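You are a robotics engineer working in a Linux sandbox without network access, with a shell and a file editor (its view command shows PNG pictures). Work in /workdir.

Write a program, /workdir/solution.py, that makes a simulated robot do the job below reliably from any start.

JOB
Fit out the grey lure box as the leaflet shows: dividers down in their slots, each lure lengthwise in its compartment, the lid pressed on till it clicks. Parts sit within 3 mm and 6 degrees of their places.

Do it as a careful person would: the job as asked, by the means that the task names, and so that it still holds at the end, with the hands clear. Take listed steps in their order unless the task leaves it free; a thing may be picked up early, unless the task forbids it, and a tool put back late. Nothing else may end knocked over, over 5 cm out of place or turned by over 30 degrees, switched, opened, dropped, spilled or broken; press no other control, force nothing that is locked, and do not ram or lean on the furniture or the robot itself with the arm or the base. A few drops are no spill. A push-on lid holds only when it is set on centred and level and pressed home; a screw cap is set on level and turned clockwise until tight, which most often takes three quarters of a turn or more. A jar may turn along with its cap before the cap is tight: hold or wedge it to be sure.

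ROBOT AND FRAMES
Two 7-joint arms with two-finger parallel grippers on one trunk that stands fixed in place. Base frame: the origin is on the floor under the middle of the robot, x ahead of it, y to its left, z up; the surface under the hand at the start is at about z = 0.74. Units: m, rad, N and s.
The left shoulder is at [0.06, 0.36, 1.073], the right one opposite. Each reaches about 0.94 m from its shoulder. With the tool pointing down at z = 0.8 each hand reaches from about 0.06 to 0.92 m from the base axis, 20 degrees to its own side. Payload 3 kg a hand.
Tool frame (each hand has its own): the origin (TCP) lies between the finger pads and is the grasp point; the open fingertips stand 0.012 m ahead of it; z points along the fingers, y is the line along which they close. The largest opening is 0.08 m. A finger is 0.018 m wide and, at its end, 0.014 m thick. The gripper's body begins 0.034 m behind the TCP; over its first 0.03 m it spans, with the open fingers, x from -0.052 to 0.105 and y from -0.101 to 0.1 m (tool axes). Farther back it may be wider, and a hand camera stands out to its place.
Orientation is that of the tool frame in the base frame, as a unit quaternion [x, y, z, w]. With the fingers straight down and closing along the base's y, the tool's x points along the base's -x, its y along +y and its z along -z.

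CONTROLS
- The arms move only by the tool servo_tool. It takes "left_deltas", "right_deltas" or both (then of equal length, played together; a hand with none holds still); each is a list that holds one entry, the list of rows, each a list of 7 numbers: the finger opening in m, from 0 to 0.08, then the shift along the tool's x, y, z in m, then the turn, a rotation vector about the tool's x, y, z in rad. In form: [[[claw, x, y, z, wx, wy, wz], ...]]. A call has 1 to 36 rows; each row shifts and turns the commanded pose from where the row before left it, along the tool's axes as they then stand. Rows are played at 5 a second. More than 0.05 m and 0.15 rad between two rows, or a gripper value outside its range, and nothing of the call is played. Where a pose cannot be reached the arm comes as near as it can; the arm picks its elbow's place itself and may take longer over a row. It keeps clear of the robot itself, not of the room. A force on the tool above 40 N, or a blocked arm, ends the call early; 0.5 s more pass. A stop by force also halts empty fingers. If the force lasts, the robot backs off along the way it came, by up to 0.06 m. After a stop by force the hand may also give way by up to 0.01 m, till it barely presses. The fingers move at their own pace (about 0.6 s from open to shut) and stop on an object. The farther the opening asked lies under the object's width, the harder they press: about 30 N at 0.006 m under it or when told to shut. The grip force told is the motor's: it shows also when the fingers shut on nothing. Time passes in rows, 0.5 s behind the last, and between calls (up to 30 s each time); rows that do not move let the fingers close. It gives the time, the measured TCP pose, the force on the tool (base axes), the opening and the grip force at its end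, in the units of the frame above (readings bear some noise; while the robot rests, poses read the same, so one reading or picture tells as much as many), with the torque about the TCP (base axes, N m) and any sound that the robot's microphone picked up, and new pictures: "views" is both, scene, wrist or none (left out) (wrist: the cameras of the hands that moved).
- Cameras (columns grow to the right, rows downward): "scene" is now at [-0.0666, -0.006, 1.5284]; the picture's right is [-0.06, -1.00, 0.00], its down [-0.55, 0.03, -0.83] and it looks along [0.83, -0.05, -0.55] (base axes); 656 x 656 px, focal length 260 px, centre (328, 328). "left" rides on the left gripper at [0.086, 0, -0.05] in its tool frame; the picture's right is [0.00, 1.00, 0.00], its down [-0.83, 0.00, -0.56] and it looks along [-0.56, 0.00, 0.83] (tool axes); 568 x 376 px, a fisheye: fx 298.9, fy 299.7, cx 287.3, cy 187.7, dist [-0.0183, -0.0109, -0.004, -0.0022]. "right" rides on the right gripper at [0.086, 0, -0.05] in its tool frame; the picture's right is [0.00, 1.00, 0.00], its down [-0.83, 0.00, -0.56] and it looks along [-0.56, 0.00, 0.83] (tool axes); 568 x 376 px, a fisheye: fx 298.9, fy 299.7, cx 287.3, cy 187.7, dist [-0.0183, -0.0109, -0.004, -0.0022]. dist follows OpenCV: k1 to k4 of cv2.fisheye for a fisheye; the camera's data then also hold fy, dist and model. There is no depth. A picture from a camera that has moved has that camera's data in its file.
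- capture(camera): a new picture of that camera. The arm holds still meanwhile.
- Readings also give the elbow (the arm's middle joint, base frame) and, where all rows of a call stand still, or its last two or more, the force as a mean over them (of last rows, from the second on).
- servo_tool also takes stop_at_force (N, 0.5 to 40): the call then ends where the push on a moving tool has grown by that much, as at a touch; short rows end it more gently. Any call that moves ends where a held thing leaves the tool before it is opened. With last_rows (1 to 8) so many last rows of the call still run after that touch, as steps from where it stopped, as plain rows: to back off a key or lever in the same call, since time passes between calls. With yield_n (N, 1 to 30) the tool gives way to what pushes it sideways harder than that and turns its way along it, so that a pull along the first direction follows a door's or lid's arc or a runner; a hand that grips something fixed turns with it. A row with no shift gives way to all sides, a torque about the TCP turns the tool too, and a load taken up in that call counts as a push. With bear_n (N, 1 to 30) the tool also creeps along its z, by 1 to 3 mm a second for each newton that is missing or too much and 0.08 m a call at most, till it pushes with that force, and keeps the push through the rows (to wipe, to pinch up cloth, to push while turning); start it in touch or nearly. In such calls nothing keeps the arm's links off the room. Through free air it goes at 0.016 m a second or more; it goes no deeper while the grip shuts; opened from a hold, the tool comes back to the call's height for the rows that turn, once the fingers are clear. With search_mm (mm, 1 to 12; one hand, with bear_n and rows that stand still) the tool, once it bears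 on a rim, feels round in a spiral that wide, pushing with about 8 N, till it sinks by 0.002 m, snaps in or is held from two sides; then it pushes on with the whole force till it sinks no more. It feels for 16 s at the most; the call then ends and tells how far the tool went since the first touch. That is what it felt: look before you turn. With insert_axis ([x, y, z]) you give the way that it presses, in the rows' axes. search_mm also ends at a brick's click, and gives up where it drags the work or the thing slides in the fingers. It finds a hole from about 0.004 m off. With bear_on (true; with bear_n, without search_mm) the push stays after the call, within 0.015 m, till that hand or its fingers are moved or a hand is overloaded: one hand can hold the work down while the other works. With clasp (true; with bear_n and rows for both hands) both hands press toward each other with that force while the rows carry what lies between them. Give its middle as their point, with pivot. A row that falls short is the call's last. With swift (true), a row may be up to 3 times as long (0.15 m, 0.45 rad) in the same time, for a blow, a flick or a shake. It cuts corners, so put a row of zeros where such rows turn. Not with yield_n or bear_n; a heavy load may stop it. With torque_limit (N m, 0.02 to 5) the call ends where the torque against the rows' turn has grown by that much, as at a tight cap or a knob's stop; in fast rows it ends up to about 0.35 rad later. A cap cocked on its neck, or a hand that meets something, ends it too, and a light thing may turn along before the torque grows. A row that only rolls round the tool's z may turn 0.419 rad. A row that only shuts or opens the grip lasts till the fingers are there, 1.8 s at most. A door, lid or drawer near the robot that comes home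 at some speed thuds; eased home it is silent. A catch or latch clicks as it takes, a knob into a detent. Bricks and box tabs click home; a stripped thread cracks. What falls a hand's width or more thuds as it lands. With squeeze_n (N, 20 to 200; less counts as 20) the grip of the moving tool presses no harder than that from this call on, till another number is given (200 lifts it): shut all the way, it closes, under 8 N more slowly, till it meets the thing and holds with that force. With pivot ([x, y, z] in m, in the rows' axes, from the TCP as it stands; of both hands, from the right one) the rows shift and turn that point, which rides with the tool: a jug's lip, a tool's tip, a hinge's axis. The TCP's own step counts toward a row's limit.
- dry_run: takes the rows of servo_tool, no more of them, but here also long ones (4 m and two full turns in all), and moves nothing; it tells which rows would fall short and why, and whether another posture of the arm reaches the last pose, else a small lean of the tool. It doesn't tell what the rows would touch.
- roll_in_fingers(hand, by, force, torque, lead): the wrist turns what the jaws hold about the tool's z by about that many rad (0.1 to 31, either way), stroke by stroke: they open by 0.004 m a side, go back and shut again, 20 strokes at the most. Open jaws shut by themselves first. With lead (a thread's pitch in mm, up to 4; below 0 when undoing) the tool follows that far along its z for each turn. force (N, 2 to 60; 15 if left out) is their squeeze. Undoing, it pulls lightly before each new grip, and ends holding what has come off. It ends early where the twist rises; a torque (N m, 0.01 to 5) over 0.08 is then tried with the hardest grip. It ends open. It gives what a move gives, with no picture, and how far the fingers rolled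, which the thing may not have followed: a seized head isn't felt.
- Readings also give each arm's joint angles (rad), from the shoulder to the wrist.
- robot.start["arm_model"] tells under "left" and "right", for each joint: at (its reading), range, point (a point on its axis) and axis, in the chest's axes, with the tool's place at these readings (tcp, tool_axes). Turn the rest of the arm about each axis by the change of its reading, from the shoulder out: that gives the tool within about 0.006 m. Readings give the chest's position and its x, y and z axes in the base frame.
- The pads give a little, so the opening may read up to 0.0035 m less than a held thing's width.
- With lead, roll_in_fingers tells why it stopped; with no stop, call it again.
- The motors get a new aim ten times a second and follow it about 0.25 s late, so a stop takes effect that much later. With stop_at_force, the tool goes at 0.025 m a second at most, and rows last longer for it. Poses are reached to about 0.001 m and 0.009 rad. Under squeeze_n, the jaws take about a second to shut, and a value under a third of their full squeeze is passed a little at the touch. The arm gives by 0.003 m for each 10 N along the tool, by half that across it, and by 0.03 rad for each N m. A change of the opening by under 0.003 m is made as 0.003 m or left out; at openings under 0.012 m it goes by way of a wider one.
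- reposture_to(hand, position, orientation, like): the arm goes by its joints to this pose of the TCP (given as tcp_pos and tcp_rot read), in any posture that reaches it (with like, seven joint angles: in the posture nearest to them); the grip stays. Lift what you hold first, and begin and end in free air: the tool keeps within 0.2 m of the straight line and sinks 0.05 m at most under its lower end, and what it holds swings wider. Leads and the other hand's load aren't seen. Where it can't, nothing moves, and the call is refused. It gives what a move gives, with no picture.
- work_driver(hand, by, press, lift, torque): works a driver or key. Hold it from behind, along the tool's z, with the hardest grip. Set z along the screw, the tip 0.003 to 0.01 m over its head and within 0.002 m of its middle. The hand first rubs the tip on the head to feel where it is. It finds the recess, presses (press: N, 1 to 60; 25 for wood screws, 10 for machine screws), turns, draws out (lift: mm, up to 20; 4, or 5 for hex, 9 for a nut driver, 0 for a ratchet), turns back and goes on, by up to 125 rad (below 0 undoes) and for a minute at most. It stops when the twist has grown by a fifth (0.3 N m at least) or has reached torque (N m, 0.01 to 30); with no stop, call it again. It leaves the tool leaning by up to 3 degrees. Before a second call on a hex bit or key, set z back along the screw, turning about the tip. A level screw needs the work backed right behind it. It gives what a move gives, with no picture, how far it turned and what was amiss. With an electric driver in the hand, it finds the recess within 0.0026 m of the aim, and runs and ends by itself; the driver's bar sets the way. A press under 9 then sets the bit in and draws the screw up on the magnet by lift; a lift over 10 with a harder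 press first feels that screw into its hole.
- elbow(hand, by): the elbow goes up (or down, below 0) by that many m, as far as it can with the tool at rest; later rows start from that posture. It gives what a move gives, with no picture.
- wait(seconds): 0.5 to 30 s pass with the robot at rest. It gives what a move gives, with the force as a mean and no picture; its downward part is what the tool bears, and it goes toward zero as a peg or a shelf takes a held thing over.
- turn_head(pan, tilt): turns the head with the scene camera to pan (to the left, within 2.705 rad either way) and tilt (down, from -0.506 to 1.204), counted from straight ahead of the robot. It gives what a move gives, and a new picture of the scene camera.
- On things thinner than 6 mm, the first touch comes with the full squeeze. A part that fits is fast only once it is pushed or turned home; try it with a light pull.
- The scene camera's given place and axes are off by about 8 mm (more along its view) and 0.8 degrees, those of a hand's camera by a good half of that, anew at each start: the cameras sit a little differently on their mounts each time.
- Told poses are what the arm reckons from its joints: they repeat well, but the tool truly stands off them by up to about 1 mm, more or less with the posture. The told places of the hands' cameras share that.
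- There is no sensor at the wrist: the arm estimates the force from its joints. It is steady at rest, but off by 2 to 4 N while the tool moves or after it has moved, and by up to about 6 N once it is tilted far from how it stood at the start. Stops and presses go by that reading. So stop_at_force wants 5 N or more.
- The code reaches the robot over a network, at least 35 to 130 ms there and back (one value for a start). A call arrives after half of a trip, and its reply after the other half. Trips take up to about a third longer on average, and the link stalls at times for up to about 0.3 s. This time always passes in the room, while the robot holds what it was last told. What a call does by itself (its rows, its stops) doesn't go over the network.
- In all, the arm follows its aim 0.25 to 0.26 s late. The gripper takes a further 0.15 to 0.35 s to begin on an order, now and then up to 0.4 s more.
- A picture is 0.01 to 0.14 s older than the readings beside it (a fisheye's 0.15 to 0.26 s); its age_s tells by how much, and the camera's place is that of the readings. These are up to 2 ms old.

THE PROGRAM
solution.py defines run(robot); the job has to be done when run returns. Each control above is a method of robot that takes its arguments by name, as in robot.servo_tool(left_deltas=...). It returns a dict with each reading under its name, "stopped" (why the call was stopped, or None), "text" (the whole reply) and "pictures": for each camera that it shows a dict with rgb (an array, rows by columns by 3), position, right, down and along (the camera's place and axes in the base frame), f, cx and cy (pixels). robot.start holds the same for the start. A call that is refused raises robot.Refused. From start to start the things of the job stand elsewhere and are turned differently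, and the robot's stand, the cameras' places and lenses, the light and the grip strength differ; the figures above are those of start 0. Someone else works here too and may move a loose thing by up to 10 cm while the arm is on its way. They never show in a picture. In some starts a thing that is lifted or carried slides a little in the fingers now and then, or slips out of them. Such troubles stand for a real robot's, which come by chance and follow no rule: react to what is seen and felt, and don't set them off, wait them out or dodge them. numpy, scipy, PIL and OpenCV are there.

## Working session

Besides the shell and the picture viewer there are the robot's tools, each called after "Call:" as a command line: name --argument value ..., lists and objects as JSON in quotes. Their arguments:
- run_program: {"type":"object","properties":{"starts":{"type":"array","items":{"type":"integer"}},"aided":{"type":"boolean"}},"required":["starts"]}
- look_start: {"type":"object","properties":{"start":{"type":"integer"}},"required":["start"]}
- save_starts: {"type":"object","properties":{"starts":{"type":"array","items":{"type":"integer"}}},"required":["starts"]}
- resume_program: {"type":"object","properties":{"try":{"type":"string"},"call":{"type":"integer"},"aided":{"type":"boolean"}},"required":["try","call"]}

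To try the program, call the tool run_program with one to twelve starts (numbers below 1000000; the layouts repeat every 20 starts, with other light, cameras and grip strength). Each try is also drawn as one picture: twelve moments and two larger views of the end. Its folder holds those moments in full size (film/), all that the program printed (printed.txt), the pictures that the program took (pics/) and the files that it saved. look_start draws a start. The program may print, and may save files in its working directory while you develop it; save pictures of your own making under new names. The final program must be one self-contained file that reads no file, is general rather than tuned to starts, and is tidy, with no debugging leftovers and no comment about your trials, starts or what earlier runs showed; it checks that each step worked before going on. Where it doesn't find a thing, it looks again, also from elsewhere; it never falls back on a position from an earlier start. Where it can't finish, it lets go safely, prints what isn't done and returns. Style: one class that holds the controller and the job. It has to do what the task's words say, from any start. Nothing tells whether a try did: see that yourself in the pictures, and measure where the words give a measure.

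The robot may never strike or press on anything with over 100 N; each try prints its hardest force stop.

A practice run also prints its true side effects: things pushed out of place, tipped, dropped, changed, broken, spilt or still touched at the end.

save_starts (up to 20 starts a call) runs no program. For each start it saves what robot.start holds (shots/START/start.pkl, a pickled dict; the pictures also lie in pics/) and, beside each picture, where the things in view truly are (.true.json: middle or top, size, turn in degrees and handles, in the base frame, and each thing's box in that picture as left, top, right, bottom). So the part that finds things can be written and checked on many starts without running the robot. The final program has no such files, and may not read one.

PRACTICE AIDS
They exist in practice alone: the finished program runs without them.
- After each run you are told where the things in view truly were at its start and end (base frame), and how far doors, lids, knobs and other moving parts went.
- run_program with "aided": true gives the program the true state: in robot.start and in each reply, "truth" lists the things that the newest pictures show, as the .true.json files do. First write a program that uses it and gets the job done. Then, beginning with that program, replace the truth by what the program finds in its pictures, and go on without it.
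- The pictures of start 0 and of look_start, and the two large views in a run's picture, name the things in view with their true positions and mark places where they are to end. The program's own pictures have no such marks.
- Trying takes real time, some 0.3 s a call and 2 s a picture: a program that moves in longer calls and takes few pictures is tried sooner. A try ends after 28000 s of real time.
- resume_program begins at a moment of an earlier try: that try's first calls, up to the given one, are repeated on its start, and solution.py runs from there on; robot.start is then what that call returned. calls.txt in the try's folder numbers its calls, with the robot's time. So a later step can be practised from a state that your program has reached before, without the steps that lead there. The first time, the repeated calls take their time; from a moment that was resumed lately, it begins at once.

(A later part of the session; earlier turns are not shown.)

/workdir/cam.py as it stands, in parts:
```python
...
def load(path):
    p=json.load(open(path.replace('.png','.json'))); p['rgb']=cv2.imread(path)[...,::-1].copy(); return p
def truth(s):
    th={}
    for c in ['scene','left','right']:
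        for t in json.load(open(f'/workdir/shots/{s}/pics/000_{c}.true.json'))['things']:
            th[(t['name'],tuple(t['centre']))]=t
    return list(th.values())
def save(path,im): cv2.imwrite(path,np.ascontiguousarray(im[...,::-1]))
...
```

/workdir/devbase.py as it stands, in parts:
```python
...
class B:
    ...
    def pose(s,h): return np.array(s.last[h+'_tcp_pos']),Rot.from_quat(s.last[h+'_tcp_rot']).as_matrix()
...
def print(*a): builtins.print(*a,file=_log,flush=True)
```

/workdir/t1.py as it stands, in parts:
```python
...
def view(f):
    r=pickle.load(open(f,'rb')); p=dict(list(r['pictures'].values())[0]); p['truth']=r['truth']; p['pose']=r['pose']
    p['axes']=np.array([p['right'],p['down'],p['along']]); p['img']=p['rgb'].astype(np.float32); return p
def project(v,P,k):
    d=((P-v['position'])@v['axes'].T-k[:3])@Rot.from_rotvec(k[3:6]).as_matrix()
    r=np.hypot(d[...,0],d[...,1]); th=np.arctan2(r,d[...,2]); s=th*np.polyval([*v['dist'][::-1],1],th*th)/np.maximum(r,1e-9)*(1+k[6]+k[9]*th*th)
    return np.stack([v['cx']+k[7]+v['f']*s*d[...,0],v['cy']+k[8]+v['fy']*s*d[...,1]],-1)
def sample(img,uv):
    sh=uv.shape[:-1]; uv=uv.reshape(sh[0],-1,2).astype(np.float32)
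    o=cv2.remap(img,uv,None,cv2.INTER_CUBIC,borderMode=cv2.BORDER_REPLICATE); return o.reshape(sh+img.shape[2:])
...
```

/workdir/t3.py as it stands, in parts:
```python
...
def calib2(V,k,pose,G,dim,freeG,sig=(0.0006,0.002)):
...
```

```bash
cd /workdir; cat runs/018_start6/log.txt | cut -c1-400
```

```text
move tcp-cmd [-0.5  0.5  0.1] [-0.23  0.23  0.  ] cam-cmd [-0.3  0.7  1.8] cam in tool [ 86.01  -0.01 -51.36]
   still tcp-cmd [-0.8  0.6  0. ] [0.   0.11 0.  ] cam-cmd [-0.6  0.5  1.2] cam in tool [ 85.9   -0.1  -51.03]
   still tcp-cmd [-0.8  0.6  0. ] [0.   0.11 0.  ] cam-cmd [-0.6  0.5  1.2] cam in tool [ 85.9   -0.1  -51.03]
   still tcp-cmd [-0.8  0.6  0. ] [0.   0.11 0.  ] cam-cmd [-0.6  0.5  1.2] cam in tool [ 85.9   -0.1  -51.03]
   wait tcp-cmd [-0.8  0.6  0. ] [0.   0.11 0.  ] cam-cmd [-0.6  0.5  1.2] cam in tool [ 85.9   -0.1  -51.03]
move tcp-cmd [-0.5 -0.3 -0.3] [0.11 0.11 0.11] cam-cmd [-0.6 -0.2  0.8] cam in tool [ 86.2    0.37 -50.93]
   still tcp-cmd [-0.1 -0.2 -0.1] [0.   0.11 0.  ] cam-cmd [-0.3  0.2  1.2] cam in tool [ 86.3    0.4  -51.13]
   still tcp-cmd [-0.1 -0.2 -0.1] [0.   0.11 0.  ] cam-cmd [-0.3  0.2  1.2] cam in tool [ 86.3    0.4  -51.13]
   still tcp-cmd [-0.1 -0.2 -0.1] [0.   0.11 0.  ] cam-cmd [-0.3  0.2  1.2] cam in tool [ 86.3    0.4  -51.13]
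   wait tcp-cmd [-0.1 -0.2 -0.1] [0.   0.11 0.  ] cam-cmd [-0.3  0.2  1.2] cam in tool [ 86.3    0.4  -51.13]
move tcp-cmd [-0.8  0.3 -0.7] [-0.24  0.08 -0.08] cam-cmd [-0.6  0.2  1.3] cam in tool [ 86.32  -0.25 -51.63]
   still tcp-cmd [-0.5  0.2 -0.4] [-0.08  0.08 -0.32] cam-cmd [-0.5  0.1  1.2] cam in tool [ 86.17  -0.41 -51.48]
   still tcp-cmd [-0.5  0.2 -0.4] [-0.08  0.08 -0.32] cam-cmd [-0.5  0.2  1.2] cam in tool [ 86.07  -0.41 -51.48]
   still tcp-cmd [-0.5  0.2 -0.4] [-0.08  0.08 -0.32] cam-cmd [-0.5  0.2  1.2] cam in tool [ 86.07  -0.41 -51.48]
   wait tcp-cmd [-0.5  0.2 -0.4] [-0.08  0.08 -0.32] cam-cmd [-0.5  0.2  1.2] cam in tool [ 86.07  -0.41 -51.48]
move tcp-cmd [-0.6 -0.1  0.1] [-0.08  0.08 -0.32] cam-cmd [-0.8 -0.3  1.4] cam in tool [ 86.27  -0.22 -51.18]
   still tcp-cmd [-0.7  0.1  0. ] [-0.08  0.08 -0.32] cam-cmd [-0.9 -0.1  1.4] cam in tool [ 86.27  -0.22 -51.28]
   still tcp-cmd [-0.7  0.1  0. ] [-0.08  0.08 -0.32] cam-cmd [-0.9 -0.1  1.3] cam in tool [ 86.27  -0.22 -51.18]
   still tcp-cmd [-0.7  0.1  0. ] [-0.08  0.08 -0.32] cam-cmd [-0.9 -0.1  1.4] cam in tool [ 86.27  -0.22 -51.28]
   wait tcp-cmd [-0.7  0.1  0. ] [-0.08  0.08 -0.32] cam-cmd [-0.9 -0.1  1.4] cam in tool [ 86.27  -0.22 -51.28]
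move tcp-cmd [-0.8  0.1 -0.1] [-0.16  0.16 -0.32] cam-cmd [-1.3  0.   1.4] cam in tool [ 86.25   0.16 -51.26]
   still tcp-cmd [-0.7  0.1  0. ] [-0.08  0.08 -0.32] cam-cmd [-1.2  0.   1.5] cam in tool [ 86.17   0.09 -51.38]
   still tcp-cmd [-0.7  0.1  0. ] [-0.08  0.08 -0.32] cam-cmd [-1.2  0.   1.5] cam in tool [ 86.17   0.09 -51.38]
   still tcp-cmd [-0.7  0.1  0. ] [-0.08  0.08 -0.32] cam-cmd [-1.2 -0.1  1.5] cam in tool [ 86.27   0.08 -51.38]
   wait tcp-cmd [-0.7  0.1  0. ] [-0.08  0.08 -0.32] cam-cmd [-1.2  0.   1.5] cam in tool [ 86.17   0.09 -51.38]
time_s: 35.5
left_tcp_pos: [0.3999, 0.5498, 1.0205]
left_tcp_rot: [0.0, 1.0, 0.0, 0.0]
left_force: [0.3, -1.0, 0.9]
left_mean force: [0.24, -0.85, 0.83]
left_ft_torque: [0.29, 0.04, -0.14]
left_finger_gap: 0.08
left_grip_force: 0.0
left_joint angles: [-0.183, -0.443, -0.325, 2.641, -0.171, 0.93, -0.375]
left_elbow: [-0.008, 0.3738, 1.3922]
right_tcp_pos: [0.5023, 0.0001, 0.9]
right_tcp_rot: [-0.705, 0.709, 0.0, -0.001]
right_force: [-1.2, -0.8, -1.1]
right_mean force: [-1.18, -0.84, -1.06]
right_ft_torque: [-0.07, -0.04, 0.1]
right_finger_gap: 0.08
right_grip_force: 0.1
right_joint angles: [0.126, 0.361, 0.565, 2.133, -0.291, 0.723, -0.682]
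right_elbow: [0.2299, -0.2941, 1.3441]
chest position: [0.0003, 0.0001, 1.0732]
chest axes: [[1.0, 0.0, 0.0], [0.0, 1.0, 0.0], [0.0, 0.0, 1.0]]
head pan, tilt: [-0.016, 0.88]
```

```bash
cd /workdir; cat > t5.py <<'EOF'
from t3 import *
np.set_printoptions(precision=2,suppress=True,linewidth=220)
G=np.array([10.16,9,8.6,-6,10])/1000; dim=np.array([66.5,22.19,107.6])/1000
a=np.radians(34.22); M=np.array([[0,1,0],[-np.cos(a),0,-np.sin(a)],[-np.sin(a),0,np.cos(a)]]); C=np.array([0.0862,0,-0.051])
KS=pickle.load(open('ks.pkl','rb'))
for mode in ('cam','tcp'):
  out=[]
  for s in (0,1,2,5,10,14):
    c=np.array([t for t in truth(s) if 'grey' in t['name']][0]['centre']); c[2]=0.788
    for h in ('left','right'):
      V=[view(f'runs/006_start{s}/cal_{h}{i}.pkl') for i in range(6)]
      for v in V:
          if mode=='cam': R=v['axes'].T@M; v['pose']=(v['position']-R@C,R)
          else: p,R=v['pose']; v['position']=p+R@C; v['axes']=M@R.T
      k,pose,dm,G1,d,(a_,b)=calib2(V,KS[s,h],np.r_[c,0],G,dim,True)
      out.append(np.r_[dm[1:]*1000,G1[[0,2,3]]*1000,k[6]*100,(pose[:3]-c)*1000,np.median(np.abs(a_)),np.median(np.abs(b)),d[:,:3].std()*1000,np.degrees(d[:,3:].std())])
  print(mode,'dim G f box med med d d'); print(np.mean(out,0)); print(np.std(out,0))
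EOF
python3 t5.py 2>/dev/null
```

```text
cam dim G f box med med d d
[ 22.19 107.62  10.22   8.41  -6.23   0.13  -0.41   0.2   -0.07   0.15   0.1    0.38   0.05]
[0.05 0.22 0.13 0.42 0.59 0.14 0.65 0.53 0.2  0.01 0.02 0.06 0.01]
tcp dim G f box med med d d
[ 22.19 107.59  10.26   8.54  -6.14   0.19  -0.32   0.19  -0.1    0.15   0.09   0.37   0.05]
[0.05 0.19 0.17 0.28 0.52 0.15 0.37 0.47 0.2  0.01 0.01 0.05 0.01]
```

```bash
cd /workdir; cat > t6.py <<'EOF'
from t1 import *
from cam import save
KS=pickle.load(open('ks.pkl','rb'))
def top(v,k,c,w,h,res):
    y,x=np.meshgrid(c[1]+w/2-(np.arange(int(w/res))+.5)*res,c[0]+h/2-(np.arange(int(h/res))+.5)*res)
    return np.clip(sample(v['img'],project(v,np.stack([x,y,0*x+c[2]],-1),k)),0,255).astype(np.uint8)
if __name__=='__main__':
  cols=[]
  for s,h,n in ((10,'left','full'),(0,'left','full'),(14,None,'above')):
    ims=[]
    for col in ('green','blue','pink','purple','red','yellow','black'):
        f=f'runs/006_start{s}/{n}.pkl' if h else f'runs/006_start{s}/{col}0_above.pkl'
        v=view(f); hh=list(pickle.load(open(f,'rb'))['pictures'])[0]
        t=[t for t in v['truth'] if col in t['name']][0]
        im=top(v,KS[s,hh],t['centre'],0.11,0.036,0.0002)
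        im=np.clip(im*1.4,0,255).astype(np.uint8)
        for a in range(-50,51,10): im[:6,275+a*5]=(255,0,0); im[88:93,275+a*5]=(255,255,0)
        for a in range(-15,16,5): im[90+a*5,:6]=(255,0,0)
        ims.append(im)
    cols.append(np.vstack(ims))
  save('v/a.png',np.hstack(cols))
EOF
python3 t6.py
```

```text
(no output)
```

View /workdir/v/a.png

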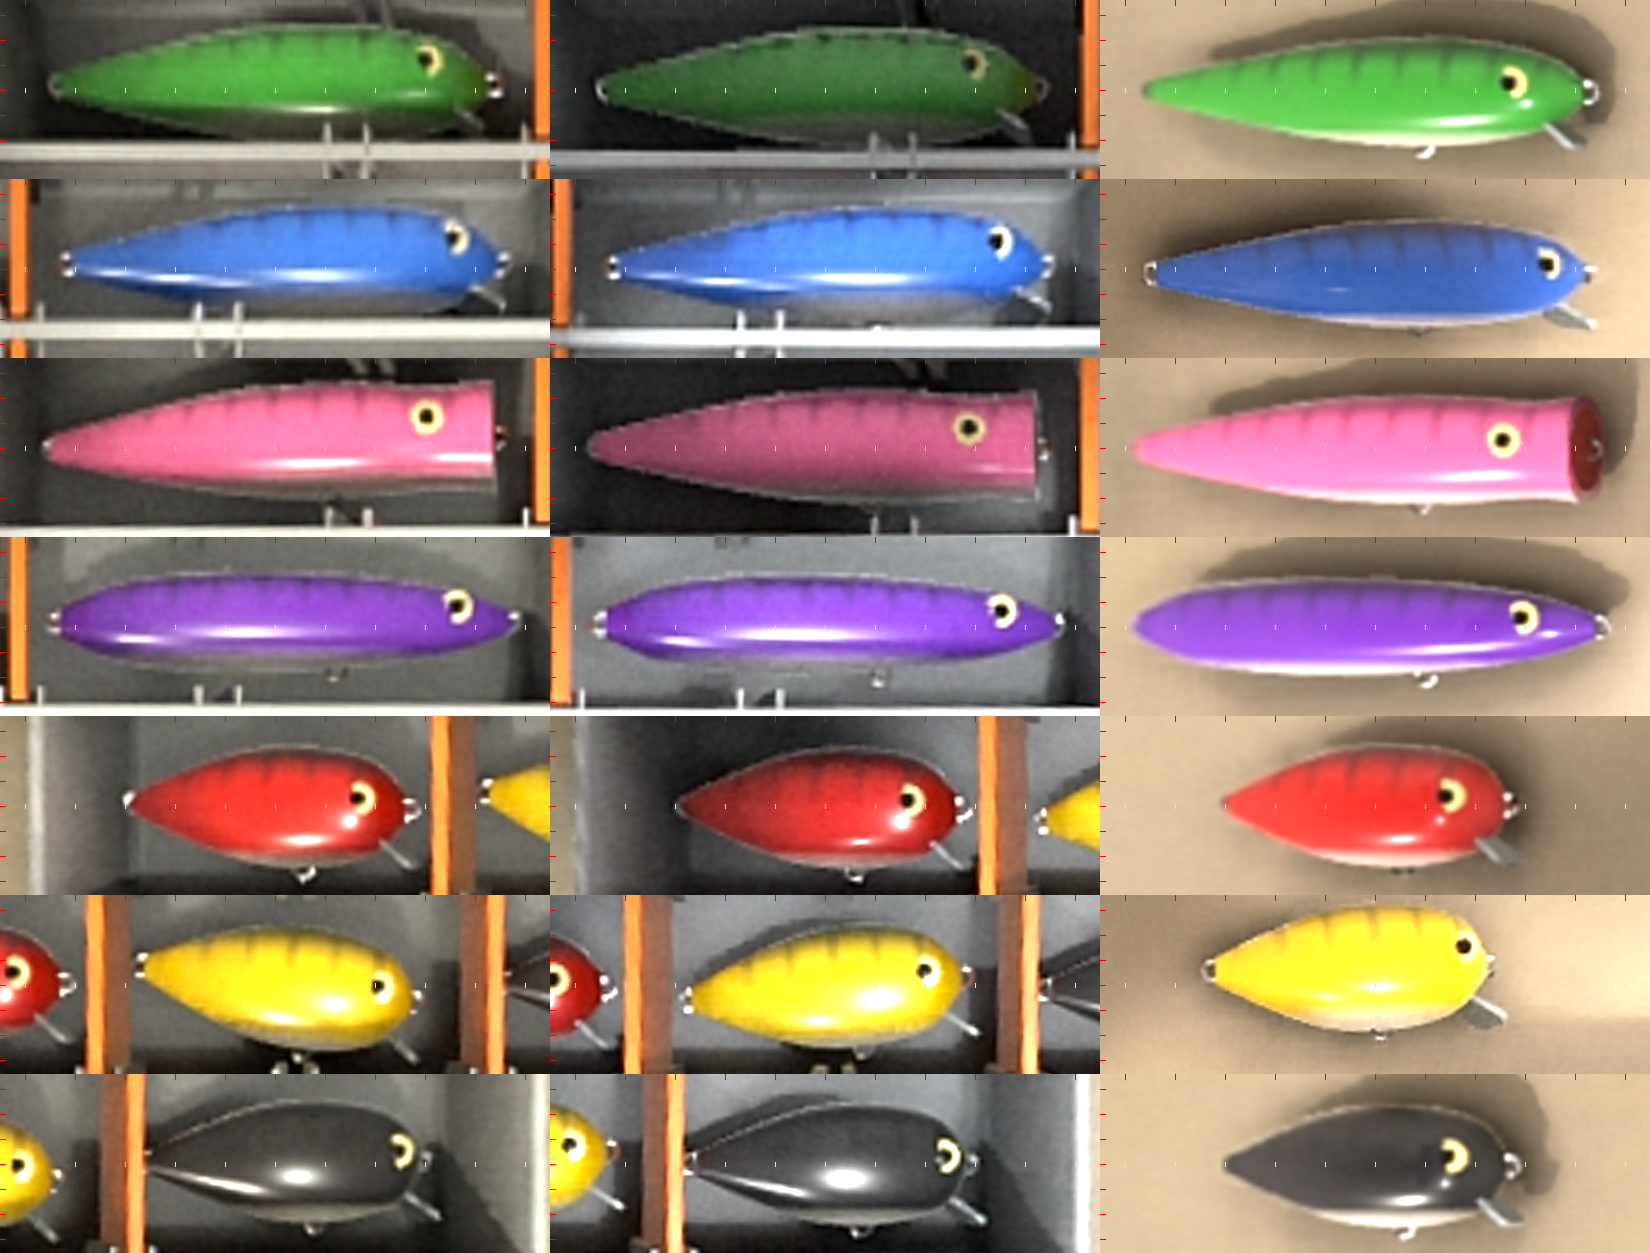

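```bash
cd /workdir; cat > t7.py <<'EOF'
from t6 import *
import glob, colorsys, collections
np.set_printoptions(precision=2,suppress=True,linewidth=220)
D=collections.defaultdict(list)
def add(v,k,tr,tag):
    p,R=v['pose']
    F=np.array([[0.009,s*(v['gap']/2+0.0125),z] for s in (1,-1) for z in (-0.002,0.002,0.005)])
    w=np.median(sample(v['img'],project(v,p+F@R.T,k)[None])[0],0); D['finger'].append(np.r_[w/w.mean(),w.mean()])
    for t in tr:
        n=t['name'].split()[0]; c=np.array(t['centre'],float)
        if n=='lure':
            if 'board' not in t['name']: continue
            n='board'; c=c+[-0.12,0.135,0]
        if n=='grey': c=c+[0,0.07,-0.005]
        if n=='clear': c[2]=0.779
        if n=='orange': c[2]+=0.010
        if n in('green','blue','pink','purple','red','yellow','black'): c=c+[0,0,0.007]
        o=np.array([[a,b,0] for a in(-.002,0,.002) for b in np.linspace(-0.012,0.012,7)*(n not in('orange','clear'))])
        uv=project(v,c+o,k)
        if (uv<10).any() or (uv[:,0]>558).any() or (uv[:,1]>270).any(): continue
        col=np.median(sample(v['img'],uv[None])[0],0); D[n].append(np.r_[col,col/w*w.mean()])
for s in (0,1,2,5,10,14):
    for f in glob.glob(f'runs/006_start{s}/*.pkl'):
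        if not any(a in f for a in('cal_','full','_above')): continue
        r=pickle.load(open(f,'rb')); h=list(r['pictures'])[0]; v=view(f); v['gap']=r['gap']; add(v,KS[s,h],v['truth'],s)
print('finger',np.percentile(D.pop('finger'),[2,50,98],axis=0))
for n,L in D.items():
    L=np.array(L)
    for o in (0,3):
        H=np.array([colorsys.rgb_to_hsv(*(np.maximum(c,0))) for c in L[:,o:o+3]]); H[:,0]*=360
        if n in('red','pink'): H[:,0]=(H[:,0]+180)%360-180
        print(n if o==0 else '   wb',len(L),'h',np.percentile(H[:,0],[5,50,95]).round(),'s',np.percentile(H[:,1],[5,50,95]),'v',np.percentile(H[:,2],[5,50,95]).round(), np.median(L[:,o:o+3],0).round())
EOF
python3 t7.py; python3 - <<'EOF'
import cv2,numpy as np
ims=[cv2.resize(cv2.imread(f'/workdir/shots/{s}/pics/000_left.png')[::-1,::-1],None,fx=0.6,fy=0.6,interpolation=cv2.INTER_AREA) for s in range(20)]
cv2.imwrite('/workdir/v/a.png',np.vstack([np.hstack(ims[i:i+5]) for i in range(0,20,5)]))
EOF
```

```text
finger [[  0.98   0.99   0.9  102.58]
 [  1.04   1.01   0.95 137.82]
 [  1.09   1.03   1.01 201.53]]
green 73 h [110. 113. 117.] s [0.48 0.57 0.62] v [100. 162. 197.] [ 80. 162.  69.]
   wb 73 h [115. 117. 122.] s [0.46 0.56 0.59] v [100. 160. 193.] [ 77. 160.  73.]
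purple 58 h [266. 269. 274.] s [0.57 0.61 0.64] v [117. 161. 195.] [113.  63. 161.]
   wb 58 h [262. 265. 268.] s [0.59 0.63 0.67] v [127. 169. 201.] [108.  62. 169.]
black 66 h [ 13.  30. 339.] s [0.02 0.08 0.14] v [41. 62. 85.] [62. 59. 56.]
   wb 66 h [  3. 245. 351.] s [0.01 0.03 0.09] v [41. 60. 80.] [59. 58. 58.]
grey 85 h [ 18. 111. 343.] s [0.01 0.05 0.52] v [ 38.  76. 154.] [73. 67. 72.]
   wb 85 h [144. 215. 336.] s [0.01 0.05 0.52] v [ 39.  75. 152.] [72. 65. 75.]
board 56 h [33. 39. 47.] s [0.19 0.24 0.33] v [ 89. 133. 184.] [133. 121. 101.]
   wb 56 h [35. 39. 47.] s [0.12 0.21 0.25] v [ 86. 129. 186.] [129. 120. 104.]
orange 248 h [20. 23. 25.] s [0.69 0.89 0.97] v [ 87. 131. 212.] [131.  56.  13.]
   wb 248 h [20. 24. 25.] s [0.68 0.89 0.96] v [ 86. 127. 202.] [127.  56.  14.]
blue 62 h [217. 220. 222.] s [0.57 0.65 0.69] v [126. 180. 228.] [ 64. 104. 180.]
   wb 62 h [219. 221. 223.] s [0.59 0.68 0.72] v [128. 189. 231.] [ 62. 104. 189.]
yellow 46 h [44. 48. 53.] s [0.66 0.77 0.85] v [138. 204. 254.] [204. 168.  42.]
   wb 46 h [46. 48. 52.] s [0.64 0.75 0.84] v [137. 199. 249.] [199. 166.  43.]
red 32 h [2. 3. 4.] s [0.37 0.78 0.81] v [145. 194. 243.] [194.  51.  44.]
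   wb 32 h [-6.  2.  2.] s [0.32 0.76 0.8 ] v [139. 195. 237.] [195.  51.  45.]
pink 74 h [-32. -24. -19.] s [0.39 0.5  0.55] v [157. 223. 255.] [223. 118. 160.]
   wb 74 h [-39. -30. -24.] s [0.39 0.49 0.53] v [152. 218. 252.] [218. 117. 167.]
clear 36 h [ 23. 195. 294.] s [0.03 0.07 0.31] v [45. 66. 99.] [60. 60. 62.]
   wb 36 h [ 39. 219. 250.] s [0.04 0.08 0.22] v [ 46.  67. 101.] [60. 60. 64.]
```

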